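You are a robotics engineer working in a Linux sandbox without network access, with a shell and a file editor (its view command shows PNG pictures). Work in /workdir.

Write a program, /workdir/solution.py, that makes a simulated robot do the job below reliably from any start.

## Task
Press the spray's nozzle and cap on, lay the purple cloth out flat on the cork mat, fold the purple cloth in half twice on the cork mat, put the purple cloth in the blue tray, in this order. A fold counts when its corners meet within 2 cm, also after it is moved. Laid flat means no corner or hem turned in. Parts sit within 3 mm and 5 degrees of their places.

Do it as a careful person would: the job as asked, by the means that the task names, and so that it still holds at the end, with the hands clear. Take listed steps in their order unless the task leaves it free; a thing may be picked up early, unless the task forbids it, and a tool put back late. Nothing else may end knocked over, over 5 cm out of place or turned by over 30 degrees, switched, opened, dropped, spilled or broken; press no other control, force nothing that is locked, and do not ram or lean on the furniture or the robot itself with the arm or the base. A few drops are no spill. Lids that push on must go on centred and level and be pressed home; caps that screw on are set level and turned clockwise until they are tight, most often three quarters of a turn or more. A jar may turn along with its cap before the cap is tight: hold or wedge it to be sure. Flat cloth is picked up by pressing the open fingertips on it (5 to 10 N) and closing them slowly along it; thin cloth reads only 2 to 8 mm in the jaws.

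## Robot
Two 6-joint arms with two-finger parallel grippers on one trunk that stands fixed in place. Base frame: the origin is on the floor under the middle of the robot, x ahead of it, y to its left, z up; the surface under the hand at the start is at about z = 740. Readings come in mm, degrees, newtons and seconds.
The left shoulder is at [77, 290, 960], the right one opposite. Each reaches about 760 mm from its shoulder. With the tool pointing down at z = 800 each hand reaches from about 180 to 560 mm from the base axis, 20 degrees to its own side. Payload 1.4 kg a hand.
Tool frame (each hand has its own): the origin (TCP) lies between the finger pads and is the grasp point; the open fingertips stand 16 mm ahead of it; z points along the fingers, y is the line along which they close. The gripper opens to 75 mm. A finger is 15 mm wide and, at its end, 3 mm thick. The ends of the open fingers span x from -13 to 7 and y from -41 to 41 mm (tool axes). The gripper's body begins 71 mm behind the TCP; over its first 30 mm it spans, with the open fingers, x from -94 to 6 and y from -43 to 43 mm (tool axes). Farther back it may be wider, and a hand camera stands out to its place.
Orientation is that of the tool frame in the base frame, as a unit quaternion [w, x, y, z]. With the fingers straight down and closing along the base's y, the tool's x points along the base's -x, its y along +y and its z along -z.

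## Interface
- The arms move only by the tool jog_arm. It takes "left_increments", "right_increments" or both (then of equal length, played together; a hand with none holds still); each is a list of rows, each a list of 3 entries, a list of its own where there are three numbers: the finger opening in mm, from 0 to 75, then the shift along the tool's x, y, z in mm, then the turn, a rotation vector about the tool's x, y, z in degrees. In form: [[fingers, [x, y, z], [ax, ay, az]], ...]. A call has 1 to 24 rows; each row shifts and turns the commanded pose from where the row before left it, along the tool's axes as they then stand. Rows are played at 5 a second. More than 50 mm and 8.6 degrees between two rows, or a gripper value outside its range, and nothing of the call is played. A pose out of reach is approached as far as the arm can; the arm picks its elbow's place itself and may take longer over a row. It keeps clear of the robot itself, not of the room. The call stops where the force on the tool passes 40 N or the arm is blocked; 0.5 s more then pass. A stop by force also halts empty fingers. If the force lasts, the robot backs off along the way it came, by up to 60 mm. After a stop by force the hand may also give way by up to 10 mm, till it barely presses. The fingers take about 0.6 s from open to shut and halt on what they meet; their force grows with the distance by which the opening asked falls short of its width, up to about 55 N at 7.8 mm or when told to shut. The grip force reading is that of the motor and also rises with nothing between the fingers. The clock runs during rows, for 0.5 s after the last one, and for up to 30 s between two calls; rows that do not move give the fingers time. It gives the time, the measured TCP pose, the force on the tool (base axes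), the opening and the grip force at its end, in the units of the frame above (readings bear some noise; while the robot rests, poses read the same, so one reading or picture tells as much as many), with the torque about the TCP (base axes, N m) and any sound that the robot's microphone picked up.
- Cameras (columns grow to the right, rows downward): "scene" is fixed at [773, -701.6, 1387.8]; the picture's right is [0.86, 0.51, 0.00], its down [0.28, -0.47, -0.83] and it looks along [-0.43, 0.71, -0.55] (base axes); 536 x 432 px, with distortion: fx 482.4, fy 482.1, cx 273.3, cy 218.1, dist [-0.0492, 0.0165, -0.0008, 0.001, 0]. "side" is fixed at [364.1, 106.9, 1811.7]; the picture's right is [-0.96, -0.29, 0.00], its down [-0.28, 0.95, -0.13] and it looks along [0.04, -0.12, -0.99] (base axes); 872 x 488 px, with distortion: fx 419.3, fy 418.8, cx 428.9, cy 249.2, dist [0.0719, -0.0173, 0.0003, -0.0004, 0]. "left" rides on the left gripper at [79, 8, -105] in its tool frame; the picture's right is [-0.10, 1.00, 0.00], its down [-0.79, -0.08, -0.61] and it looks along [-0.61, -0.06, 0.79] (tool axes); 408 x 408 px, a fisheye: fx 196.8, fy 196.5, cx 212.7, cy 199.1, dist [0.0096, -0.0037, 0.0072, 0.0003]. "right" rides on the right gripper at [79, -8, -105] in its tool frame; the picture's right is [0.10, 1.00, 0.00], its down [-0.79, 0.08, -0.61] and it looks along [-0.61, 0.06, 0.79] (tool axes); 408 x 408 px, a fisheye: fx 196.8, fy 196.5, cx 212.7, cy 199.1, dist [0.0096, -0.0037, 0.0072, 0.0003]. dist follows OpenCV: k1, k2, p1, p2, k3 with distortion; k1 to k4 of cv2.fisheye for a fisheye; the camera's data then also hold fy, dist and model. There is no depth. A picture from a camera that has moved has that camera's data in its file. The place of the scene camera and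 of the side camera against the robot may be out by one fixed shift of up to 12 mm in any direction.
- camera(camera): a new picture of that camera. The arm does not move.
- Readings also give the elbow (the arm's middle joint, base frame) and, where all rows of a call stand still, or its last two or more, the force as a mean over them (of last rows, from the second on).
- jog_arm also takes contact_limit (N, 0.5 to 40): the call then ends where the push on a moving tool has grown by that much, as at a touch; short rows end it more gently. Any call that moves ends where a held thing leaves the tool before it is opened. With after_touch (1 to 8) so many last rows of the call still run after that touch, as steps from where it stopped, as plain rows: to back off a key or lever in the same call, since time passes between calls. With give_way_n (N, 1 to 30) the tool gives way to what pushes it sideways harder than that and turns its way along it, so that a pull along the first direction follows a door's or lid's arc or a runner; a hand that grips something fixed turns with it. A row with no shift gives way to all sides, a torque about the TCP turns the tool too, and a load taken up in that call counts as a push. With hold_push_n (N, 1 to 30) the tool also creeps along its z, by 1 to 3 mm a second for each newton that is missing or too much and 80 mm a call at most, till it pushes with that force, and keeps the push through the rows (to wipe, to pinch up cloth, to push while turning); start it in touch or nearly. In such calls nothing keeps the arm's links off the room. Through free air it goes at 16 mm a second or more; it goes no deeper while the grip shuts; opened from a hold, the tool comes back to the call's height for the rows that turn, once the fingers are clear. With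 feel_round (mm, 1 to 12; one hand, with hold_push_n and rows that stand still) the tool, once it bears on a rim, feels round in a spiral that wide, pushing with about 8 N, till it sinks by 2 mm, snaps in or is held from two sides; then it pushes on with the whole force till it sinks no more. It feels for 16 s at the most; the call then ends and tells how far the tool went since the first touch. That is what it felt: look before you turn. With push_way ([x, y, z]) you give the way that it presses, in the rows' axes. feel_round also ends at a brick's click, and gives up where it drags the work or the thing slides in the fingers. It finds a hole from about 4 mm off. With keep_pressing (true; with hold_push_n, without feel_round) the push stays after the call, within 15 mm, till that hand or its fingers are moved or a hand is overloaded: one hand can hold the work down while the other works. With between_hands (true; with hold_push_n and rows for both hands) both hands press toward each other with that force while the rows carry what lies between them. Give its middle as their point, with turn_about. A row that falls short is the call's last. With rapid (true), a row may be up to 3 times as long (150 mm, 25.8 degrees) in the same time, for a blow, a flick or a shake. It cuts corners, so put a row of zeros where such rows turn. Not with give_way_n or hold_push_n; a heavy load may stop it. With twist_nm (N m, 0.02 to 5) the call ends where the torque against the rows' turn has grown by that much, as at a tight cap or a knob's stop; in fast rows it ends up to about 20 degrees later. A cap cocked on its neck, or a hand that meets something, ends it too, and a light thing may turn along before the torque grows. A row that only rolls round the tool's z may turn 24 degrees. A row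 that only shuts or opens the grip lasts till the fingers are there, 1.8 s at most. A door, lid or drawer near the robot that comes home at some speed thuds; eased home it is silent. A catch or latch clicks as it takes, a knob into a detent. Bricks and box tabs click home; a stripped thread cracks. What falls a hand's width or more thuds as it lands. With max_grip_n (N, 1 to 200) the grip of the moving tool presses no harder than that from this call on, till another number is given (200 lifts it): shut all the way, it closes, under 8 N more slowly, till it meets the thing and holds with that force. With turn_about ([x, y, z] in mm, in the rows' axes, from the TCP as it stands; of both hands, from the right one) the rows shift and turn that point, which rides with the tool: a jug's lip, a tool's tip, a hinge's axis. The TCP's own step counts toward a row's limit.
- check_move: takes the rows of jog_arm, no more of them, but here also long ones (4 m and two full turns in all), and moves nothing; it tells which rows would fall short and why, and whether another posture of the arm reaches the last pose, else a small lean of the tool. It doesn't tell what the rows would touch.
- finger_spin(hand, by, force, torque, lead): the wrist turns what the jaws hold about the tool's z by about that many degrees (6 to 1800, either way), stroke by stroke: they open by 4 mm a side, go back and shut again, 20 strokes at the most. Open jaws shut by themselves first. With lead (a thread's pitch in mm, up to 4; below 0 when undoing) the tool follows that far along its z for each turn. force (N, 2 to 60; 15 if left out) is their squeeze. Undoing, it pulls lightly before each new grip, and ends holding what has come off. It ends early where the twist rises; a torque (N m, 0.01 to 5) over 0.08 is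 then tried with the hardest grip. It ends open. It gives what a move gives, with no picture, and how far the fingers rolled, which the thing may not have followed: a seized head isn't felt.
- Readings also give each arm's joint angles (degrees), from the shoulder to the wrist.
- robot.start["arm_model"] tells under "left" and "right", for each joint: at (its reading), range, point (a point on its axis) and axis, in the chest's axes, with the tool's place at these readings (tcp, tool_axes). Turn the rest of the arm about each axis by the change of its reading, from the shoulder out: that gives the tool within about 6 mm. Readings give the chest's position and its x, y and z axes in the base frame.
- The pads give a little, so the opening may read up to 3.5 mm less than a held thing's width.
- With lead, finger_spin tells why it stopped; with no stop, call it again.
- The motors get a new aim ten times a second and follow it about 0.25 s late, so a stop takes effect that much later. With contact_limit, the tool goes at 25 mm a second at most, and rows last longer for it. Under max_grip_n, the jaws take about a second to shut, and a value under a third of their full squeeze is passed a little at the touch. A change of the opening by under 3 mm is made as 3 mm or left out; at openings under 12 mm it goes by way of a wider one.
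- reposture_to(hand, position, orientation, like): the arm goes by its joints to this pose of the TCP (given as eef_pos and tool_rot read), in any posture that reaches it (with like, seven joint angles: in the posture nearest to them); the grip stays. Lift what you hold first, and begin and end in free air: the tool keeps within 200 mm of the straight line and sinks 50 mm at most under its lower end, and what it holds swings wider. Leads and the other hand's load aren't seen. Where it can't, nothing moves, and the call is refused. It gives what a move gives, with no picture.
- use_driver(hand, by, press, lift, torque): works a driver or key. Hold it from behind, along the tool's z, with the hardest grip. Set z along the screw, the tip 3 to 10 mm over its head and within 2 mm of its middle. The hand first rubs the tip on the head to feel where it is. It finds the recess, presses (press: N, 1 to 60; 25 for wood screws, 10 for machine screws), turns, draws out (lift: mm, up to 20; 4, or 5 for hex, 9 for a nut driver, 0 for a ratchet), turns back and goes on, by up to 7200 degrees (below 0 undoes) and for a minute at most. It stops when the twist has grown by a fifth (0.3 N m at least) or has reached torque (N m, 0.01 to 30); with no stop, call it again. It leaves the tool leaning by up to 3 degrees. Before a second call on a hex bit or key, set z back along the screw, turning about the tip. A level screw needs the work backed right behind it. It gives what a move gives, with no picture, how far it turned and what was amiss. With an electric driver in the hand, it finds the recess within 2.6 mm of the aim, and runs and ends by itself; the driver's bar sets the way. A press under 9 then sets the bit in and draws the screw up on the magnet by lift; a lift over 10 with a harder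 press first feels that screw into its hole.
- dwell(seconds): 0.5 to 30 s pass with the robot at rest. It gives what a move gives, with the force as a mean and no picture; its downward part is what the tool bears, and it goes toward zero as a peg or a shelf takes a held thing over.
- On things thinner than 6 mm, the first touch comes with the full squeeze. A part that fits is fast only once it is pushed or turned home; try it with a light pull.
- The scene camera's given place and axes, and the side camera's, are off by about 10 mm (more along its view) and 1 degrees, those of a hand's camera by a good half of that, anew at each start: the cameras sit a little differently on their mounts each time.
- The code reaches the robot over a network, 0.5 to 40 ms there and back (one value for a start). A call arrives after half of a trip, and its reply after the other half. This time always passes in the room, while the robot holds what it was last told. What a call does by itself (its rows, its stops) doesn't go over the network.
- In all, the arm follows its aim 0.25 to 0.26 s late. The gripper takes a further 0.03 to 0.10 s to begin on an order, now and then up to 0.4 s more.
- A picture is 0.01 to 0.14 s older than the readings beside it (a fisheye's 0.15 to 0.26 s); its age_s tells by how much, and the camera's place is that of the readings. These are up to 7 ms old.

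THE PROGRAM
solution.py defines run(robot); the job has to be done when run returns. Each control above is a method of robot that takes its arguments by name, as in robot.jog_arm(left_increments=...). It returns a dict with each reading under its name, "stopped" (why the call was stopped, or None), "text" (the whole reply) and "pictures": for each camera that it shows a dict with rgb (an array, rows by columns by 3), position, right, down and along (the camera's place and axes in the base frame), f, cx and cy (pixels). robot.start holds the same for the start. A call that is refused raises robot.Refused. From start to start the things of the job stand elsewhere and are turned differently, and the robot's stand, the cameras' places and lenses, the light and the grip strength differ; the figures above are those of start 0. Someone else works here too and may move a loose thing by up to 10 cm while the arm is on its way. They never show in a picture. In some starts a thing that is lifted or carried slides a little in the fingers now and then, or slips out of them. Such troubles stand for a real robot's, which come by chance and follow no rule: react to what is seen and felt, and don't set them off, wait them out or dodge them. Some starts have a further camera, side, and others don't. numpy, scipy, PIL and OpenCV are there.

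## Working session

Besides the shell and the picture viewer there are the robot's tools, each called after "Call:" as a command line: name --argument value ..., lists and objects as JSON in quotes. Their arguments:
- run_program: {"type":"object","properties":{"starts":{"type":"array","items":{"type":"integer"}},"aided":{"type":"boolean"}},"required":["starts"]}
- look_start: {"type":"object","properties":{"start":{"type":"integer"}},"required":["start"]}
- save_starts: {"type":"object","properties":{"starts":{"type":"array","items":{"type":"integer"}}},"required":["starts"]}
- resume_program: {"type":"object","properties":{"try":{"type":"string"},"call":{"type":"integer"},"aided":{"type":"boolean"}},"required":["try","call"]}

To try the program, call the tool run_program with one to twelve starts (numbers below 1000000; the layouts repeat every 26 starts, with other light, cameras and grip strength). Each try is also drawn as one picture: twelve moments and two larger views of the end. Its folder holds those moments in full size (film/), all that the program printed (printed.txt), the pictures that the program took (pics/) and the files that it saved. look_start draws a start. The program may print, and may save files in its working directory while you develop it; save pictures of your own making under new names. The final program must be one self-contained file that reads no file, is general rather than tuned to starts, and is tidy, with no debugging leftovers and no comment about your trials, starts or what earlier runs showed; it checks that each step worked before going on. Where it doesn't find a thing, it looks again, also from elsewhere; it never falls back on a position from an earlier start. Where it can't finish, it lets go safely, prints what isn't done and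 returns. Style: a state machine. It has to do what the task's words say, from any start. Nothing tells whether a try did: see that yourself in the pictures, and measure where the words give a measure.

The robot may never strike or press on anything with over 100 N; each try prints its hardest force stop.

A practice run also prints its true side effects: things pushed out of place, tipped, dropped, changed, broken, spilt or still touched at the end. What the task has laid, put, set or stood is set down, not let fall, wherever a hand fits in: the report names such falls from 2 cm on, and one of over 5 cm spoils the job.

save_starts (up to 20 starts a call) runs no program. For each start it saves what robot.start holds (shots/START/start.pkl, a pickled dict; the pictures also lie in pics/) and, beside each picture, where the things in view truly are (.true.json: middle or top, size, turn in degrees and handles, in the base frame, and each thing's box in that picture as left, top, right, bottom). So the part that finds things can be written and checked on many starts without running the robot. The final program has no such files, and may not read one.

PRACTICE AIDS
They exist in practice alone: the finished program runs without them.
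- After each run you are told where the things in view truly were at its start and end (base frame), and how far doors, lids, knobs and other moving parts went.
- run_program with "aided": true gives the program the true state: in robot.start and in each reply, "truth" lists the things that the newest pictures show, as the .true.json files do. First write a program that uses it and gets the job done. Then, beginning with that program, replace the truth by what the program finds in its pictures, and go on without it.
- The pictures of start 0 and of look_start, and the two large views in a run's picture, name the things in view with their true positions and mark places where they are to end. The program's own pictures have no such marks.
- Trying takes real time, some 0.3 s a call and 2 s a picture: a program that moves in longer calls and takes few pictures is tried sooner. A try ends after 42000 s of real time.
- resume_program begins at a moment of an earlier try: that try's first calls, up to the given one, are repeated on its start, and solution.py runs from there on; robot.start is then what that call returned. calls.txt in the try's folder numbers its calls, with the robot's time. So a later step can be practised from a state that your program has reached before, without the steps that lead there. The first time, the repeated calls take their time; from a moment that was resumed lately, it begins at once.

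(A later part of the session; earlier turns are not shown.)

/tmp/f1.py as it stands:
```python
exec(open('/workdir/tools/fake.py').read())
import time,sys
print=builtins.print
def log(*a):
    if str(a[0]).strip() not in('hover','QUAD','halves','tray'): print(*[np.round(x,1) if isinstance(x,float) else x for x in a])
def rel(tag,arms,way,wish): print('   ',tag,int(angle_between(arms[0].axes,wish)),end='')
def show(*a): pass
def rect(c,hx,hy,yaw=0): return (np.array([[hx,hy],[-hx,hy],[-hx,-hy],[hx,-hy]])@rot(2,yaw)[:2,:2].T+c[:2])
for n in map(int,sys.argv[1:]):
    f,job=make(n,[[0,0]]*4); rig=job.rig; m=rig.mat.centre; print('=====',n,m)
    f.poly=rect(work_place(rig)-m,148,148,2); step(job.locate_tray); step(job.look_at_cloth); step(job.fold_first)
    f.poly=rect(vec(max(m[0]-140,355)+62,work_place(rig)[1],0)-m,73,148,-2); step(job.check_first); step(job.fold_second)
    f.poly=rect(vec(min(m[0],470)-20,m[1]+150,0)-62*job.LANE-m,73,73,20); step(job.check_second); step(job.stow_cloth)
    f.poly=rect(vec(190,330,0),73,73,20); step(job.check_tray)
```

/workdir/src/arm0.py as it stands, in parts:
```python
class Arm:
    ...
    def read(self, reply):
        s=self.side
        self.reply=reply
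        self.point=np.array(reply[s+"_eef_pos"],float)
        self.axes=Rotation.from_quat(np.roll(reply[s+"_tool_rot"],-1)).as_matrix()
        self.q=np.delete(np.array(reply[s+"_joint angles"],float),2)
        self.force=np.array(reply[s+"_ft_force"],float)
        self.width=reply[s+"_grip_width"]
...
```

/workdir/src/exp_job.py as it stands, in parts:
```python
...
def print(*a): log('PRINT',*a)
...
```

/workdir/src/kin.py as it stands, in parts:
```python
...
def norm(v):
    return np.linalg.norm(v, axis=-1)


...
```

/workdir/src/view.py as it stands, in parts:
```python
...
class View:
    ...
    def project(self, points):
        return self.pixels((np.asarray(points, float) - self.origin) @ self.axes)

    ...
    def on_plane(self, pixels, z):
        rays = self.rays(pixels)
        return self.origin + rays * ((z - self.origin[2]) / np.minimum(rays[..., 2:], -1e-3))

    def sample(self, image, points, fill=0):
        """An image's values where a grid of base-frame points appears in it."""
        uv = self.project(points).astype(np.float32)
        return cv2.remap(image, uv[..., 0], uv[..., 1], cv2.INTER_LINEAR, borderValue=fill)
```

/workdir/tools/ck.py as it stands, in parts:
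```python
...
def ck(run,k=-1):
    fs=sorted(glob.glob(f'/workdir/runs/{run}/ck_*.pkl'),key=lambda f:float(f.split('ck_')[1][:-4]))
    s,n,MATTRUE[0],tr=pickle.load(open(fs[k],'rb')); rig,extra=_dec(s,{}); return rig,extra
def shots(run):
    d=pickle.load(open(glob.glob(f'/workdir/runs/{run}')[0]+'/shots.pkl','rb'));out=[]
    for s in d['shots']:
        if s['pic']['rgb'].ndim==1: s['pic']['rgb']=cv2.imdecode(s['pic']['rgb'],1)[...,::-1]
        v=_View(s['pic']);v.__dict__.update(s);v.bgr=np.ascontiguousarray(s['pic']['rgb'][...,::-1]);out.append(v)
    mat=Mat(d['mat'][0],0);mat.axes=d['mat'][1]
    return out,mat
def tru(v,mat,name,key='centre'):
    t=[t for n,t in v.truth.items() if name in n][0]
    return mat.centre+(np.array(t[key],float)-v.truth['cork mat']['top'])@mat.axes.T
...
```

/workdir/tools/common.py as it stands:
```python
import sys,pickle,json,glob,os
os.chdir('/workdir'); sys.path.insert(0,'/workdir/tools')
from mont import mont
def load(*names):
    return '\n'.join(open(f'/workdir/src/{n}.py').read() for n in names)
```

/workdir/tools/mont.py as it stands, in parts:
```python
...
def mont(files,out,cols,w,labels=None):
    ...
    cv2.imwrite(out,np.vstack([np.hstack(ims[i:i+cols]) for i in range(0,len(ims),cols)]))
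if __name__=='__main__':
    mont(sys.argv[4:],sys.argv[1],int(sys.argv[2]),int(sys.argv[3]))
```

```bash
cd /workdir && cat tools/f1.py | head -40; awk '/STATE fold_first/{f=1} f' runs/114_start12/dev.txt | cut -c1-200 | head -60
```

```text
# usage: f1.py RUNGLOB : fold 1 per hand: grip (corner - tip), down and laid (top - bottom; onward, inward, z)
import sys,glob,re,numpy as np
def nums(s): return [float(x) for x in re.findall(r'-?\d+\.?\d*',s)]
def hands(l):
    r={}
    for m in re.finditer(r'([lr]) w(\d+\.\d) \([^)]*\)((?: \d:\[[^]]*\])*)',l):
        r[m[1]]=(float(m[2]),{int(k):np.array(nums(v)) for k,v in re.findall(r'(\d):\[([^]]*)\]',m[3])})
    return r
I=lambda a:str(np.round(a).astype(int).tolist()).replace(' ','')
for g in sys.argv[1:]:
  for d in sorted(glob.glob(f'/workdir/runs/{g}*')):
    on=False
    for l in open(d+'/dev.txt'):
        if 'TRUE look' in l: o=nums(l.split('look')[1])[0]
        if 'DRAW fold1' in l: on=True; v=re.sub(r"[' {}]|\.0",'',l.split('fold1')[1].strip()); H={}
        if on:
            for t in('pulled','down','laid'):
                if f' {t} l' in l: H[t]=hands(l)
            if 'MISS1' in l and 'laid' in H:
                on=False; s=''
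                for a in 'lr':
                    w,c=H['pulled'][a]
                    if len(c)!=1 or len(H['down'][a][1])<2 or len(H['laid'][a][1])<2: s+=' | ?'; continue
                    k=list(c)[0]; b=[j for j in H['laid'][a][1] if j!=k][0]; D,L=H['down'][a][1],H['laid'][a][1]
                    s+=f' | w{w} g{I(c[k])} dn{I(D[k]-D[b]*[1,1,0])} ld{I(L[k]-L[b]*[1,1,0])} b{I(L[b])}'
                print(d.split('/')[-1].replace('_start','/'),o,v,s)
[653] STATE fold_first 821.4
[657]    hover left (-93, 12) 0.0
[659]    hover right (86, 12) 0.0
[659]    corner [-1,5] 2:[-1,-2,8]
[659]    corner [2,4] 1:[3,5,1]
[663]    rake [('l', 21.0, (-93, 12), '[0,1,2]', 2.0, 2), ('r', 21.0, (86, 12), '[-1,-1,1]', 1.5, 3)]
[665]     taken l w2.0 (-92, 12, 2) 2:[-1,-17,8] r w1.5 (85, 13, -2) 1:[-1,1,10]
[667]     pulled l w2.0 (-93, 13, 0) 2:[1,-16,8] r w1.5 (86, 13, 0) 1:[0,0,12]
[668]     far l w2.0 (-93, 13, 0) 3:[12,18,6] r w1.5 (86, 13, 0) 0:[15,-7,2]
[671]    corner [10,17] 3:[3,1,6]
[673]    corner [14,-8] 0:[1,1,2]
[676]     down l w2.0 (-89, 12, -14) 2:[14,-9,18] 3:[4,3,4] r w1.5 (81, 0, 24) 0:[6,-5,1] 1:[18,17,17]
[679]     laid l w22.0 (-92, 13, 0) 2:[-4,-1,12] 3:[5,-3,1] r w22.0 (82, 2, 0) 0:[-7,0,1] 1:[-2,12,13]
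[679] STATE check_first 856.0
[684]    QUAD fold1 area 0.49 sides [147.2 290.2 147.4 301.5] gaps [3.7 1.6 3.8 8.4] wob 5.7
[684]    TRUE fold1 0.5 top 760.0 sides [ 17. 274.  14. 288.] z [ 1. 13. 12.  1.]
[684]    MISS1 [[3,2],[0,1]] ['[-9,2,-11]', '[4,-12,-12]']
[685] CHECKPOINT take_end t 861.5 call 685
[685] STATE take_end 861.5
[685] DRAW fold2 {'dip2': 1.6}
[685]    corner [-2,1] 0:[1,-1,1] 1:[13,3,13]
[689]    hover right (-2, 28) 0.0
[689]    corner [2,-2] 2:[3,-1,12] 3:[1,8,1]
[693]    rake [('r', 20.0, (-2, 28), '[-5,3,0]', 3.1, 9)]
[695]     taken r w2.6 (-2, 28, -1) 2:[-2,-17,14] 3:[-3,1,-1]
[700]     far r w2.6 (-3, 29, 0) 0:[0,0,1] 1:[11,4,13]
[700]    under 0.0 0.99
[701]     lifted r w2.6 (-3, 29, 0) 2:[-2,-17,14] 3:[-4,0,-1]
[701] STATE fold_second 878.7
[701]    lean 0.0
[703]     arc w2.6 1 2:[4,-17,11] 3:[-3,1,-1] | 0:[1,-1,1] 1:[13,3,13]
[705]     arc w2.6 1 2:[12,-14,8] 3:[-2,1,-2] | 0:[1,-1,1] 1:[14,3,13]
[707]     arc w2.6 1 2:[13,-13,8] 3:[-3,1,-2] | 0:[1,-1,1] 1:[14,3,13]
[709]     arc w2.6 1 2:[11,-15,9] 3:[-2,1,-2] | 0:[1,-1,1] 1:[14,3,13]
[711]     arc w2.6 1 2:[7,-18,10] 3:[-3,0,-1] | 0:[1,-1,1] 1:[14,3,13]
[713]     arc w2.6 1 0:[10,-23,-14] 1:[1,-20,-3] 2:[-2,-20,9] 3:[-3,1,-1] | 0:[1,-2,1] 1:[10,1,12] 2:[13,1,24] 3:[15,22,14]
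[715]     down r w2.6 (-2, 14, 0) 0:[1,-2,1] 1:[10,1,11] 2:[14,-1,24] 3:[15,20,14]
[718]     laid r w17.8 (-1, 14, 0) 0:[1,-2,1] 1:[10,2,13] 2:[-18,10,12] 3:[-3,17,18]
[718] STATE check_second 894.4
[723]    QUAD fold2 area 0.24 sides [145.5 152.3 155.5 137.7] gaps [0.6 7.2 4.  6. ] wob 8.5
[723]    TRUE fold2 0.26 top 771.0 sides [16. 29. 17. 26.] z [ 1. 13. 12. 18.]
[723]    MISS2 fold2 max 29 first ['[-6,15,6]', '[4,-9,-12]'] second ['[19,4,-17]', '[9,28,1]']
[723]    low [45] 62 right (75, 75) 45.0 170.0
[730] CHECKPOINT stow_cloth t 907.7 call 730
[730] STATE stow_cloth 907.7
[735]    tray [201.1 328.9] [218.8 218.4] 89.3
[739]    hover left (37, 12) 0.0
[743]     before w39.6 (37, 13, 0)  turn -3 DAB-C [-19,-5,17] [-12,-20,11] [-4,9,12] max 29
[745]     rake w5.3 (36, 12, 1)  turn -4 DAB-C [-20,-6,16] [-14,-21,10] [-5,9,12] max 31
[745]    turns 60 [109,92,76,63,52,45,40,37,45,49,52,54,55] [[358,41,765],[387,78,765],[427,114,765],[466,143,765],[514,174,773],[555,198,789],[598,223,799],[644,251,799],[670,295,799],[694,336,797],[
[747]     tow w2.6 (-36, 14, 0) 2 turn -72 DAB-C [-20,-6,15] [-16,-21,7] [-5,9,11] max 32
[749]     tow w2.6 (-40, 39, 0) 0 turn -52 DAB-C [-17,-7,13] [-16,-22,6] [-5,9,11] max 33
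[751]     tow w2.6 (-44, 38, 26) 31 turn -68 DAB-C [-22,-12,3] [-20,-27,-4] [-9,4,3] max 34
[754]     free w16.3 (-44, 37, 27)  turn -69 DAB-C [-20,-12,3] [-20,-28,-5] [-8,4,2] max 34
[754] STATE check_tray 940.3
[760]    QUAD tray area 0.26 sides [174.8 151.5 139.2 144.3] gaps [15.6  5.3  9.9  0.8] wob 11.9
[760]    TRUE tray 0.25 top 773.0 sides [ 9. 35. 17. 24.] z [15. 17. 10. 18.]
[760]    MISS2 tray max 34 first ['[14,6,8]', '[-1,-9,-2]'] second ['[19,-14,-3]', '[34,1,7]']
[760] PRINT the cloth does not lie folded in the tray: laying it out again
[760] STATE open_square 946.3
```

```bash
cd /workdir
cat tools/cu.py; ls -la runs/100_*/shots.pkl* runs/114_*/shots.pkl* 2>/dev/null | head -30; nproc; cat src/view.py
```

```text
exec(open('/workdir/tools/ck.py').read())
import re
out=[]
for r in sys.argv[2:]:
    S,mat=shots(r)
    for v in S:
        if v.tag and re.search(sys.argv[1],v.tag) and v.fisheye:
            u,w=v.project(v.mount[1]).astype(int); h=75
            im=cv2.copyMakeBorder(v.bgr,h,h,h,h,0)[w:w+2*h,u:u+2*h]
            out.append((cv2.resize(im,None,fx=3,fy=3,interpolation=cv2.INTER_CUBIC),f'{r[4:]} {v.n} {v.tag}'))
mont([o[0] for o in out],'view/a.png',5,380,[o[1] for o in out])
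-rw-r--r-- 1 agent agent 10683167 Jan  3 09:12 runs/114_start11/shots.pkl
-rw-r--r-- 1 agent agent  5356208 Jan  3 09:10 runs/114_start12/shots.pkl
-rw-r--r-- 1 agent agent      298 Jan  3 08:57 runs/114_start14/shots.pkl
-rw-r--r-- 1 agent agent      298 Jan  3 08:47 runs/114_start15/shots.pkl
-rw-r--r-- 1 agent agent  6735016 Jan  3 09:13 runs/114_start17/shots.pkl
-rw-r--r-- 1 agent agent  8905778 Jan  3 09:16 runs/114_start19/shots.pkl
-rw-r--r-- 1 agent agent  5306930 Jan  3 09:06 runs/114_start21/shots.pkl
-rw-r--r-- 1 agent agent  5081183 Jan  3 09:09 runs/114_start24/shots.pkl
-rw-r--r-- 1 agent agent      298 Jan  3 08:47 runs/114_start4/shots.pkl
-rw-r--r-- 1 agent agent  5056475 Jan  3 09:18 runs/114_start5/shots.pkl
-rw-r--r-- 1 agent agent  5986990 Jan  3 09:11 runs/114_start7/shots.pkl
-rw-r--r-- 1 agent agent      298 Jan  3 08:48 runs/114_start8/shots.pkl
2

# ---------------------------------------------------------------- cameras

class View:
    """One picture with its lens and its place in the base frame."""

    def __init__(self, picture):
        self.image = balanced(np.asarray(picture["rgb"]))
        self.origin = np.array(picture["position"], float)
        axes = np.column_stack([picture["right"], picture["down"], picture["along"]])
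        self.axes = Rotation.from_matrix(axes).as_matrix()
        self.focal = vec(picture["f"], picture.get("fy", picture["f"]))
        self.centre = vec(picture["cx"], picture["cy"])
        self.dist = np.array(picture.get("dist", np.zeros(5)), float)
        self.fisheye = picture.get("model") == "fisheye"

    def pixels(self, local):
        """Pixels of points given in the camera's own axes."""
        x, y, z = np.moveaxis(np.asarray(local, float), -1, 0)
        k = self.dist
        if self.fisheye:
            r = np.maximum(np.hypot(x, y), 1e-9)
            t = np.minimum(np.arctan2(r, z), 1.6)
            s = t * (1 + t * t * (k[0] + t * t * (k[1] + t * t * (k[2] + t * t * k[3])))) / r
            u, v = x * s, y * s
        else:
            z = np.maximum(z, 1e-3)
            x, y = np.clip(x / z, -1.8, 1.8), np.clip(y / z, -1.8, 1.8)
            r2 = np.minimum(x * x + y * y, 2.0)
            s = 1 + r2 * (k[0] + r2 * (k[1] + r2 * k[4]))
            u = x * s + 2 * k[2] * x * y + k[3] * (r2 + 2 * x * x)
            v = y * s + k[2] * (r2 + 2 * y * y) + 2 * k[3] * x * y
        return np.stack([u, v], -1) * self.focal + self.centre

    def local_rays(self, pixels):
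        """Unit directions of pixels in the camera's own axes."""
        uv = (np.asarray(pixels, float) - self.centre) / self.focal
        k = self.dist
        if self.fisheye:
            r = np.maximum(np.linalg.norm(uv, axis=-1, keepdims=True), 1e-9)
            t = r
            for _ in range(8):
                t = r / (1 + t * t * (k[0] + t * t * (k[1] + t * t * (k[2] + t * t * k[3]))))
            return np.concatenate([uv / r * np.sin(t), np.cos(t)], -1)
        xy, one = uv, np.ones_like(uv[..., :1])
        for _ in range(8):
            xy = xy + uv - (self.pixels(np.concatenate([xy, one], -1)) - self.centre) / self.focal
        rays = np.concatenate([xy, one], -1)
        return rays / np.linalg.norm(rays, axis=-1, keepdims=True)

    def project(self, points):
        return self.pixels((np.asarray(points, float) - self.origin) @ self.axes)

    def shows(self, pixels):
        """Whether pixels lie inside the picture and the lens's circle."""
        inside = ((pixels > 1.0) & (pixels < np.array(self.image.shape[1::-1]) - 2.0)).all(-1)
        return inside & ((norm((pixels - self.centre) / self.focal) < 1.08) | (not self.fisheye))

    def rays(self, pixels):
        return self.local_rays(pixels) @ self.axes.T

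    def on_plane(self, pixels, z):
        rays = self.rays(pixels)
        return self.origin + rays * ((z - self.origin[2]) / np.minimum(rays[..., 2:], -1e-3))

    def sample(self, image, points, fill=0):
        """An image's values where a grid of base-frame points appears in it."""
        uv = self.project(points).astype(np.float32)
        return cv2.remap(image, uv[..., 0], uv[..., 1], cv2.INTER_LINEAR, borderValue=fill)
```

```bash
cd /workdir && ls runs/100_start0 | head -20; ls runs/100_start0/pics | wc -l; grep -n -E "closeup fold2|MISS2 fold2" runs/100_start*/dev.txt | cut -c1-170 | head -40; cat tools/pic.py; cat tools/lo.py
```

```text
calls.pkl
calls.txt
ck_233.6.pkl
ck_274.0.pkl
ck_315.6.pkl
dev.txt
film.png
printed.txt
solution.py
top_0062.png
top_0078.png
top_0109.png
top_0158.png
top_0190.png
top_0229.png
top_0261.png
top_0277.png
top_0308.png
top_0345.png
top_0384.png
0
runs/100_start0/dev.txt:91:[229]    MISS2 fold2 max 14 first ['[-3,12,7]', '[-11,0,0]'] second ['[-7,-3,-7]', '[1,9,0]']
runs/100_start1/dev.txt:204:[464]    MISS2 fold2 max 17 first ['[10,3,8]', '[-4,-4,-4]'] second ['[-15,2,-8]', '[-1,9,4]']
runs/100_start13/dev.txt:120:[306]    MISS2 fold2 max 38 first ['[-6,23,3]', '[-20,-6,-6]'] second ['[-8,8,-16]', '[6,38,-7]']
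runs/100_start18/dev.txt:180:[412]    MISS2 fold2 max 72 first ['[-7,18,13]', '[5,-14,-11]'] second ['[37,36,-16]', '[25,68,8]']
runs/100_start3/dev.txt:117:[287]    MISS2 fold2 max 19 first ['[-10,6,10]', '[-3,-2,0]'] second ['[3,-12,-15]', '[-4,-4,-5]']
runs/100_start6/dev.txt:162:[400]    MISS2 fold2 max 43 first ['[-8,8,-10]', '[-40,-16,-6]'] second ['[-9,-1,-4]', '[23,23,-8]']
runs/100_start9/dev.txt:140:[333]    MISS2 fold2 max 22 first ['[3,4,6]', '[-5,-1,0]'] second ['[-19,-12,-3]', '[-11,-7,3]']
# usage: pic.py width RUN:call.. : pictures of a run
from common import *
import cv2
ims=[];lab=[]
for a in sys.argv[2:]:
    r,c=a.split(':'); cams=[int(l.split()[0]) for l in open(f'/workdir/runs/{r}/calls.txt') if 'camera' in l]
    fs=sorted([f for f in glob.glob(f'/workdir/runs/{r}/pics/*.png') if '/000_' not in f],key=lambda f:int(f.split('/')[-1].split('_')[0]))
    im=cv2.imread(fs[sum(k<=int(c) for k in cams)-1])
    ims.append(im[::-1,::-1].copy() if im.shape[0]==408 else im); lab.append(a)
mont(ims,'view/a.png',min(len(ims),4),int(sys.argv[1]),lab)
exec(open('/workdir/tools/ck.py').read())
import re
ims=[];lab=[]
K=int(os.environ.get('K',4))
for r in sys.argv[2:]:
  for d in sorted(glob.glob(f'/workdir/runs/{r}')):
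    S,mat=shots(d.split('/')[-1])
    for v in S:
        if v.tag and re.search(sys.argv[1],v.tag) and v.fisheye:
            C=tru(v,mat,'cloth','own_corners'); p=v.mount[1]; C=C[norm(C-p)<90]
            u,w=np.int32(v.project(p+UP*6)); h,g=80,45
            im=cv2.resize(cv2.copyMakeBorder(v.bgr,g,g,h,h,0)[w:w+2*g,u:u+2*h],None,fx=K,fy=K,interpolation=cv2.INTER_CUBIC)
            if not os.environ.get('RAW'):
                for c in v.project(C): cv2.circle(im,tuple(np.int32((c-[u-h,w-g]+.5)*K).tolist()),2,(0,0,255),-1)
            ims.append(im[::-1,::-1].copy()); lab.append(f'{d.split("/")[-1].replace("_start","/")} {v.n} b{heading(p-v.origin):.0f} m{norm(C[:,None]-C).max():.0f}')
sel=eval('list(range(len(ims)))'+os.environ.get('SEL',''))
mont([ims[i] for i in sel],'view/a.png',int(os.environ.get('COLS',3)),160*K,[lab[i] for i in sel])ls: cannot access 'runs/100_start0/pics': No such file or directory
```

```bash
cd /workdir && K=3 COLS=3 tools/py tools/lo.py low '114_*'; ls runs | tail -60 | tr '\n' ' '; ls -la runs/10[1-9]*/shots.pkl runs/09[4-9]*/shots.pkl runs/11[0-3]*/shots.pkl 2>/dev/null | awk '{print $5,$9}' | tr '\n' ' '
```

```text
093_start4 093_start5 093_start6 093_start7 093_start8 093_start9 094_start0 094_start1 094_start10 094_start13 094_start16 094_start18 094_start2 094_start20 094_start23 094_start3 094_start6 094_start9 095_start3 096_start3 097_start3 098_start3 099_start3 100_start0 100_start1 100_start10 100_start13 100_start16 100_start18 100_start2 100_start20 100_start23 100_start3 100_start6 100_start9 101_start0 102_start0 103_start0 104_start0 105_start0 106_start0 107_start0 108_start0 109_start0 110_start0 111_start0 112_start0 113_start0 114_start11 114_start12 114_start14 114_start15 114_start17 114_start19 114_start21 114_start24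 114_start4 114_start5 114_start7 114_start8 17078368 runs/094_start1/shots.pkl 37749593 runs/094_start13/shots.pkl 25481884 runs/094_start18/shots.pkl 18086659 runs/094_start2/shots.pkl 35587680 runs/094_start20/shots.pkl 17084645 runs/094_start23/shots.pkl 18086977 runs/094_start3/shots.pkl 3796284 runs/095_start3/shots.pkl 7590780 runs/096_start3/shots.pkl 15986394 runs/097_start3/shots.pkl 6585656 runs/098_start3/shots.pkl 6584900 runs/099_start3/shots.pkl 503908 runs/101_start0/shots.pkl 6392197 runs/102_start0/shots.pkl 6392197 runs/103_start0/shots.pkl 4884779 runs/104_start0/shots.pkl 4884779 runs/105_start0/shots.pkl 699142 runs/106_start0/shots.pkl 4884779 runs/107_start0/shots.pkl 4884779 runs/108_start0/shots.pkl 4884779 runs/109_start0/shots.pkl 9602317 runs/110_start0/shots.pkl 5582282 runs/111_start0/shots.pkl 4884779 runs/112_start0/shots.pkl 1609136 runs/113_start0/shots.pkl 
```

View /workdir/view/a.png

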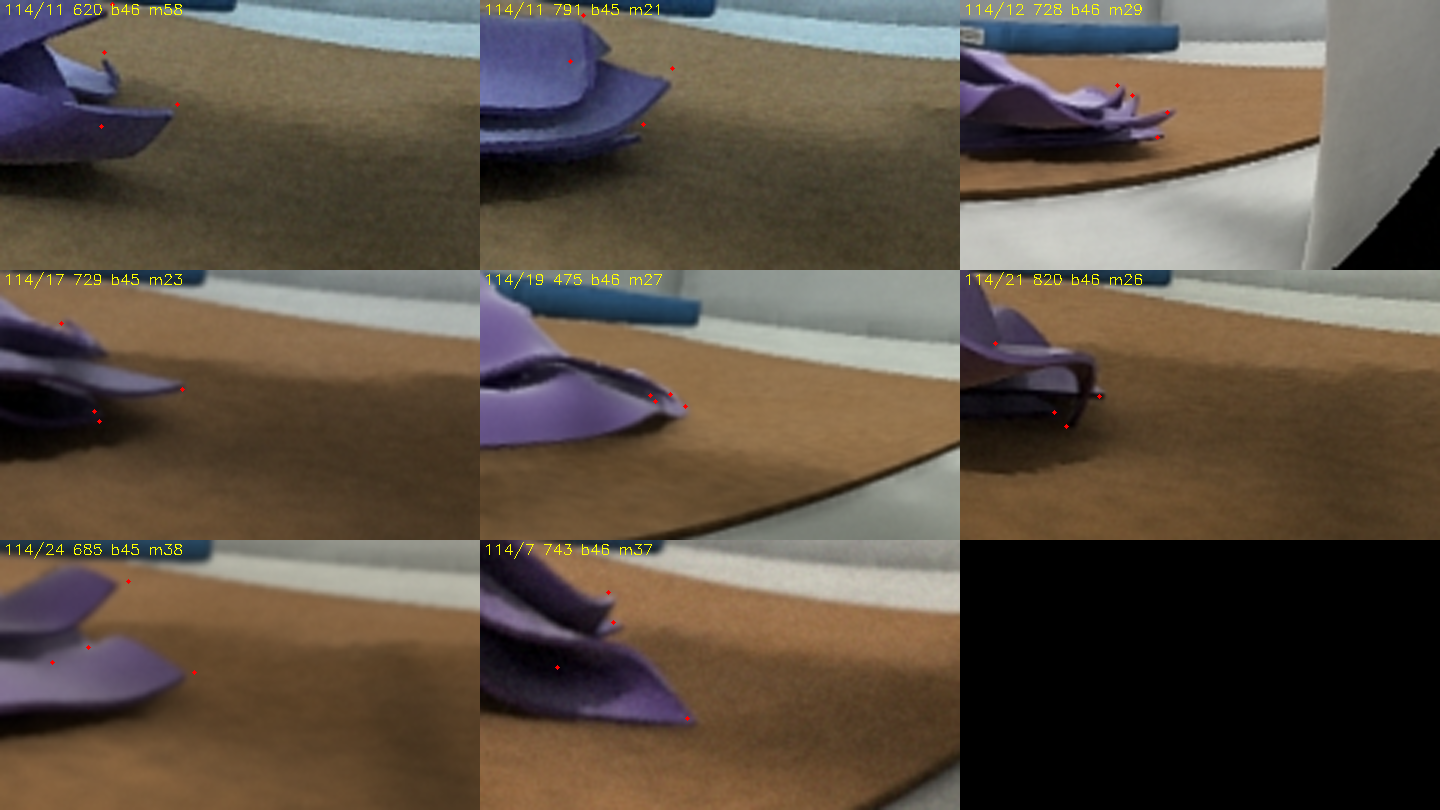

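```bash
cd /workdir && cat tools/ck.py; cat > tools/tv.py <<'E'
# usage: tv.py regex RUNGLOB.. : rectified top views (contrast enhanced) of tagged hand views, true corners marked
exec(open('/workdir/tools/ck.py').read())
import re
ims=[];lab=[]
for r in sys.argv[2:]:
  for d in sorted(glob.glob(f'/workdir/runs/{r}')):
    S,mat=shots(d.split('/')[-1])
    for v in S:
        if v.tag and re.search(sys.argv[1],v.tag) and v.fisheye:
            C=tru(v,mat,'cloth','own_corners'); c=tru(v,mat,'cloth','centre')
            x,y=np.meshgrid(np.arange(110,-110,-.6),np.arange(110,-110,-.6),indexing='ij')
            g=np.dstack([x+c[0],y+c[1],0*x+750]); im=v.sample(v.bgr,g)
            im=np.uint8(255*(im/255.)**.8)
            for p in v.on_plane(v.project(C),750): cv2.circle(im,(int((c[1]+110-p[1])/.6),int((c[0]+110-p[0])/.6)),2,(0,0,255),-1)
            ims.append(im); lab.append(f'{d.split("/")[-1].replace("_start","/")} {v.n} m{norm(C[:,None]-C).max():.0f}')
sel=eval('list(range(len(ims)))'+os.environ.get('SEL',''))
mont([ims[i] for i in sel],'view/a.png',int(os.environ.get('COLS',4)),366,[lab[i] for i in sel])
E
SEL='[1::2]' COLS=5 tools/py tools/tv.py survey_fold2 '114_*'
```

```text
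from common import *
import os
_cwd=os.getcwd(); os.chdir('/tmp'); exec(open('/workdir/solution.py').read()); os.chdir(_cwd)
def log(*a): print(*[np.round(x,2) if isinstance(x,float) else x for x in a])
def ck(run,k=-1):
    fs=sorted(glob.glob(f'/workdir/runs/{run}/ck_*.pkl'),key=lambda f:float(f.split('ck_')[1][:-4]))
    s,n,MATTRUE[0],tr=pickle.load(open(fs[k],'rb')); rig,extra=_dec(s,{}); return rig,extra
def shots(run):
    d=pickle.load(open(glob.glob(f'/workdir/runs/{run}')[0]+'/shots.pkl','rb'));out=[]
    for s in d['shots']:
        if s['pic']['rgb'].ndim==1: s['pic']['rgb']=cv2.imdecode(s['pic']['rgb'],1)[...,::-1]
        v=_View(s['pic']);v.__dict__.update(s);v.bgr=np.ascontiguousarray(s['pic']['rgb'][...,::-1]);out.append(v)
    mat=Mat(d['mat'][0],0);mat.axes=d['mat'][1]
    return out,mat
def tru(v,mat,name,key='centre'):
    t=[t for n,t in v.truth.items() if name in n][0]
    return mat.centre+(np.array(t[key],float)-v.truth['cork mat']['top'])@mat.axes.T
def over(v,part,col,im,k=3):
    for p in v.project(part.contour(v)[0]): cv2.circle(im,tuple(np.int32((p+.5)*k)),1,col,-1)
def crop(v,parts,half=70,k=3):
    im=cv2.resize(v.bgr,None,fx=k,fy=k,interpolation=cv2.INTER_CUBIC)
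    for p,c in zip(parts,[(0,0,255),(0,255,0),(255,0,0)]): over(v,p,c,im,k)
    u,w=np.int32(v.project(parts[0].centre)*k); im=cv2.copyMakeBorder(im,*[half*k]*4,0)
    return im[w:w+2*half*k,u:u+2*half*k].copy()
```

View /workdir/view/a.png

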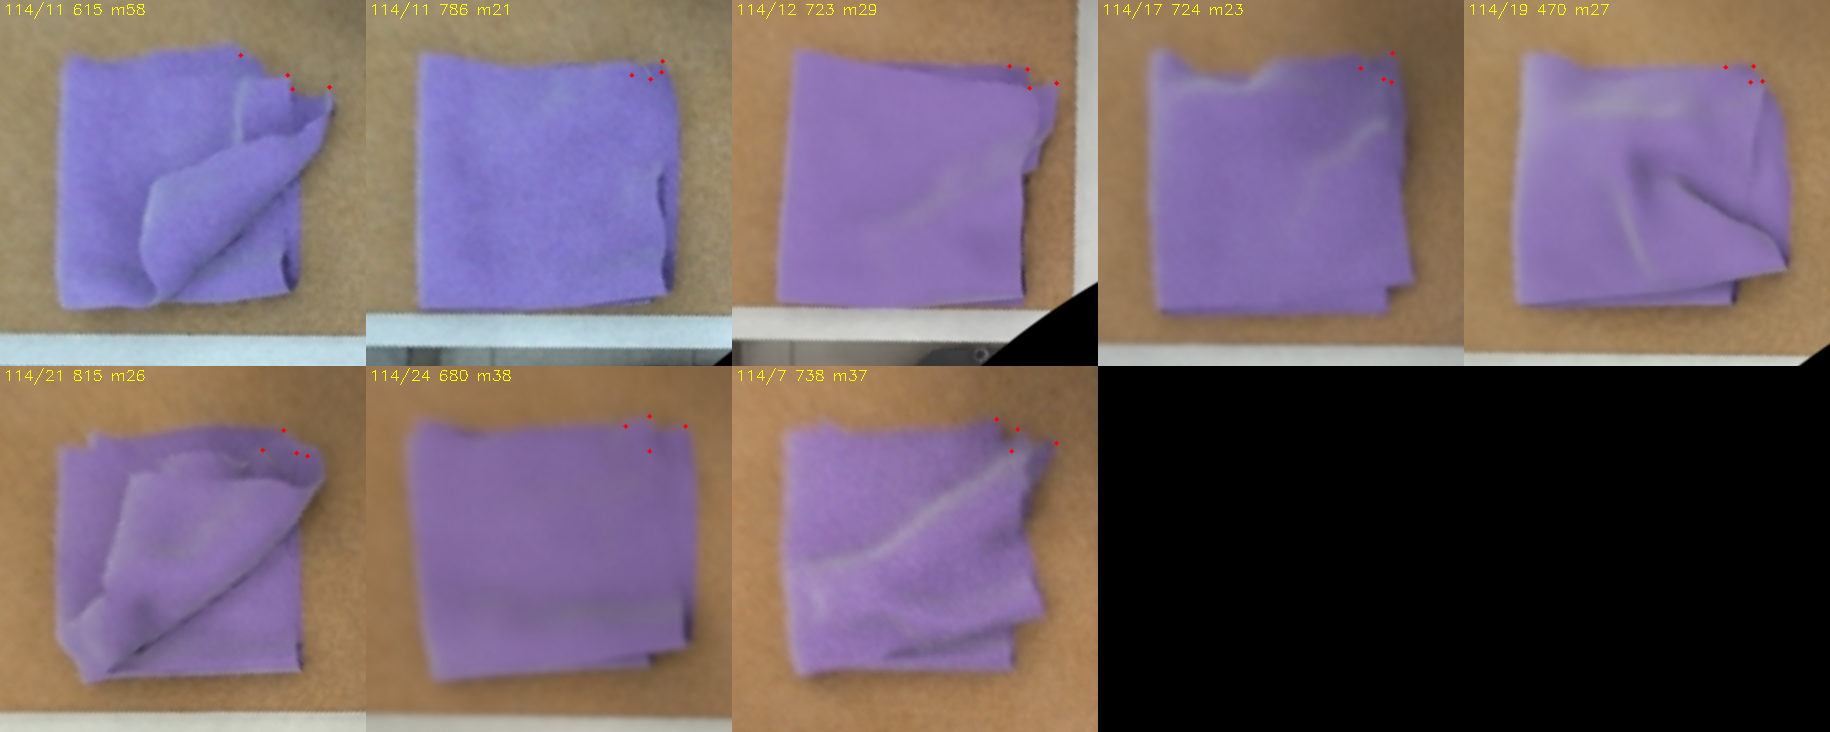

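```bash
cd /workdir && cat > tools/f1.py <<'E'
# usage: f1.py RUNGLOB : fold 1 per hand: sight (true corner - seen), grip (corner - tip), down and laid (top - bottom; onward, inward, z), bottom shift
import sys,glob,re,numpy as np
def nums(s): return [float(x) for x in re.findall(r'-?\d+\.?\d*',s)]
def cs(s): return {int(k):np.array(nums(v)) for k,v in re.findall(r'(\d):\[([^]]*)\]',s)}
def hands(l): return {m[1]:(float(m[2]),cs(m[3])) for m in re.finditer(r'([lr]) w(\d+\.\d) \([^)]*\)((?: \d:\[[^]]*\])*)',l)}
I=lambda a:str(np.round(a).astype(int).tolist()).replace(' ','')
if __name__=='__main__':
 rows=[]
 for g in sys.argv[1:]:
  for d in sorted(glob.glob(f'/workdir/runs/{g}*')):
    on=False
    for l in open(d+'/dev.txt'):
        if 'TRUE look' in l: o=nums(l.split('look')[1])[0]
        if 'STATE fold_first' in l: on=True; v=''; H={}; S=[]
        if 'DRAW fold1' in l: v=re.sub(r"[' {}]|\.0",'',l.split('fold1')[1].strip())
        if on:
            if ' corner [' in l: S.append(cs(l))
            for t in('pulled','down','laid'):
                if f' {t} l' in l: H[t]=hands(l)
            if 'MISS1' in l and 'laid' in H:
                on=False; s=''
                for n,a in enumerate('lr'):
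                    w,c=H['pulled'][a]
                    if len(c)!=1 or len(H['down'][a][1])<2 or len(H['laid'][a][1])<2: s+=' | ?'; continue
                    k=list(c)[0]; b=[j for j in H['laid'][a][1] if j!=k][0]; D,L=H['down'][a][1],H['laid'][a][1]
                    s+=f' | w{w} s{I(S[n].get(k,0))} g{I(c[k])} dn{I((D[k]-D[b])[:2])} ld{I(L[k]-L[b])} b{I(D[b][:2])}{I(L[b][:2])}'
                    rows.append(np.r_[n,w,c[k],L[k]-L[b],L[k],L[b]])
                print(d.split('/')[-1].replace('_start','/'),o,v[:int(__import__('os').environ.get('V',40))],s)
 R=np.array(rows)
 for n in (0,1):
    r=R[R[:,0]==n]; m=np.median(r,0); s=1.48*np.median(abs(r-m),0); print('lr'[n],len(r),'g',I(m[2:5]),I(s[2:5]),'miss',I(m[5:8]),I(s[5:8]),'top',I(m[8:11]),I(s[8:11]),'bottom',I(m[11:]),I(s[11:]))
E
V=0 python3 tools/f1.py 114_; V=0 python3 tools/f1.py 100_ | tail -22
```

```text
114/11 0.98   | w1.9 s[-1,0,5] g[1,-2,3] dn[18,2] ld[9,-5,2] b[-1,2][1,1] | w1.6 s[-1,9,1] g[0,-2,2] dn[17,13] ld[12,12,14] b[-1,0][-1,-1]
114/11 0.99   | w1.8 s[0,-1,5] g[1,-14,12] dn[6,-10] ld[-8,4,12] b[8,3][7,-4] | w1.5 s[1,-1,1] g[0,-1,-5] dn[22,16] ld[10,15,10] b[0,-2][0,-2]
114/12 0.97   | w2.0 s[-1,-2,8] g[1,-16,8] dn[10,-12] ld[-9,2,11] b[4,3][5,-3] | w1.5 s[3,5,1] g[0,0,12] dn[12,22] ld[5,12,12] b[6,-5][-7,0]
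114/17 0.94   | w1.8 s[-1,7,10] g[3,-3,8] dn[16,10] ld[-2,6,8] b[-1,-1][-3,-2] | w2.0 s[1,-7,1] g[3,-10,5] dn[10,8] ld[0,-4,3] b[5,0][7,-3]
114/17 0.96   | w2.0 s[3,-1,4] g[4,-3,12] dn[30,-3] ld[5,-1,6] b[-17,10][-14,7] | w2.2 s[2,0,1] g[2,-9,6] dn[18,8] ld[-2,10,2] b[1,1][13,-5]
114/19 0.95   | w1.7 s[2,3,1] g[1,2,15] dn[8,6] ld[-8,5,6] b[5,5][-1,0] | w1.3 s[1,-4,1] g[1,-13,2] dn[16,5] ld[3,4,1] b[0,0][0,0]
114/19 0.97   | w1.7 s[0,-1,1] g[0,-3,-4] dn[17,8] ld[12,16,14] b[0,-5][3,-8] | w1.7 s[2,-3,12] g[0,-13,12] dn[14,4] ld[-32,15,0] b[-2,0][-2,0]
114/19 0.97   | w2.3 s[9,-2,1] g[0,-17,0] dn[12,-10] ld[-10,-2,15] b[3,1][6,-2] | w1.9 s[0,-2,6] g[1,-8,3] dn[13,10] ld[0,3,5] b[2,-1][0,-1]
114/21 0.97   | w1.6 s[-1,3,1] g[-1,-4,-1] dn[17,4] ld[-1,3,11] b[3,1][-3,0] | w2.0 s[2,-2,11] g[3,-15,10] dn[15,-1] ld[-9,4,0] b[0,2][0,1]
114/24 0.99   | w1.9 s[1,-2,1] g[1,9,17] dn[18,15] ld[2,-3,1] b[1,0][1,-1] | w1.8 s[1,1,1] g[1,-3,22] dn[7,15] ld[-12,11,-5] b[8,-3][6,-4]
114/5 0.98   | w1.9 s[8,11,1] g[5,-5,-3] dn[15,-1] ld[6,7,5] b[1,2][4,-5] | w2.2 s[5,-1,10] g[1,-12,12] dn[2,2] ld[-11,8,5] b[1,-2][3,-3]
114/7 0.99   | w2.3 s[2,3,9] g[1,6,14] dn[16,14] ld[-27,4,5] b[0,-1][1,-1] | w1.6 s[1,0,2] g[1,-10,9] dn[10,9] ld[-27,12,-2] b[2,-3][4,-4]
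114/7 0.95   | w1.6 s[2,-2,1] g[0,-15,-1] dn[20,-12] ld[-11,3,18] b[-1,3][1,-3] | w2.3 s[1,-2,4] g[-1,-14,-3] dn[17,0] ld[-9,0,9] b[0,1][1,0]
l 13 g [1,-3,8] [1,7,10] miss [-2,3,8] [10,4,4] top [-4,2,12] [7,4,6] bottom [1,-2,1] [4,3,0]
r 13 g [1,-10,6] [1,4,6] miss [-2,10,3] [10,7,4] top [-2,5,6] [10,4,7] bottom [0,-1,1] [3,1,0]
100/0 0.96   | w1.9 s[2,0,1] g[1,-3,-1] dn[8,18] ld[-5,13,9] b[5,-4][4,-5] | w1.7 s[2,0,13] g[1,-15,12] dn[12,2] ld[-8,-1,0] b[0,-2][0,-3]
100/1 0.98   | w1.6 s[0,2,1] g[1,-6,-1] dn[11,8] ld[8,9,7] b[3,2][4,-1] | w2.4 s[3,0,1] g[2,-7,8] dn[16,10] ld[-1,4,17] b[2,-1][-1,-2]
100/10 0.95   | w1.8 s[0,-1,1] g[-1,-18,8] dn[11,-5] ld[2,-3,5] b[1,-1][0,-1] | w1.8 s[1,-5,8] g[3,-16,11] dn[11,-2] ld[0,0,6] b[1,0][0,0]
100/13 0.98   | w1.7 s[0,-2,1] g[0,-7,0] dn[12,9] ld[-7,4,12] b[1,-3][7,-7] | w2.0 s[1,-3,1] g[0,-14,11] dn[9,-1] ld[-13,0,9] b[0,1][0,1]
100/16 0.97   | w2.1 s[0,-1,1] g[1,-7,14] dn[18,13] ld[-13,18,0] b[-4,-4][-2,-5] | w1.6 s[0,1,9] g[0,-2,2] dn[12,14] ld[-4,9,7] b[5,-2][4,-2]
100/18 0.99   | w2.0 s[5,-5,6] g[2,-15,-1] dn[11,0] ld[1,2,10] b[0,0][0,0] | w1.9 s[7,15,1] g[0,2,-1] dn[11,16] ld[9,11,12] b[1,-1][1,-1]
100/2 0.93   | w2.0 s[-1,5,10] g[0,4,15] dn[8,20] ld[-32,17,-2] b[3,-1][-2,0] | w1.7 s[-2,-2,10] g[1,-21,7] dn[8,-2] ld[-29,2,-1] b[3,-4][3,-5]
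100/20 0.97   | w1.7 s[1,-2,2] g[1,-13,8] dn[4,5] ld[-35,9,3] b[7,-3][6,-5] | w1.7 s[3,6,15] g[1,5,13] dn[7,20] ld[-13,3,-5] b[2,0][1,0]
100/20 0.94   | w2.0 s[2,-6,1] g[2,-16,9] dn[3,3] ld[-19,6,5] b[6,-4][2,-8] | w1.7 s[0,0,1] g[0,-3,-1] dn[9,10] ld[-15,9,13] b[3,1][4,-2]
100/23 0.97   | w2.4 s[1,0,1] g[-1,-5,0] dn[22,11] ld[-10,11,16] b[1,0][2,-1] | w1.8 s[6,-5,1] g[0,-16,0] dn[12,1] ld[-11,2,11] b[2,0][-2,0]
100/23 0.98   | w1.8 s[0,1,17] g[0,-6,20] dn[9,11] ld[0,2,2] b[2,-4][-2,-2] | w2.0 s[2,1,11] g[1,-12,12] dn[5,4] ld[-5,2,-2] b[5,-1][4,-3]
100/3 0.98   | w1.7 s[1,-1,8] g[1,-11,8] dn[4,7] ld[-11,5,8] b[8,-4][13,-6] | w1.7 s[-1,0,4] g[1,-6,12] dn[8,16] ld[-3,5,5] b[2,-8][1,-7]
100/6 0.97   | w1.8 s0 g[2,-13,17] dn[10,2] ld[-12,0,0] b[0,-1][1,-3] | w2.1 s0 g[0,-12,1] dn[8,3] ld[-11,7,14] b[5,-2][2,-7]
100/6 0.94   | w1.8 s[3,-4,1] g[-1,-17,7] dn[13,-4] ld[-8,-6,8] b[-1,1][0,0] | w1.8 s[3,0,13] g[1,-13,13] dn[9,-1] ld[-29,13,-7] b[4,-1][4,-4]
100/9 0.96   | w1.6 s0 g[0,-8,2] dn[13,8] ld[9,13,2] b[3,0][3,-3] | w2.0 s0 g[4,-14,13] dn[5,6] ld[-6,4,-1] b[6,-4][5,-6]
l 15 g [1,-8,8] [1,7,10] miss [-8,6,5] [12,7,4] top [-2,2,9] [9,9,4] bottom [2,-3,1] [3,3,0]
r 15 g [1,-12,11] [1,6,3] miss [-8,4,6] [7,4,10] top [-8,1,8] [9,4,7] bottom [1,-2,1] [3,3,0]
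```

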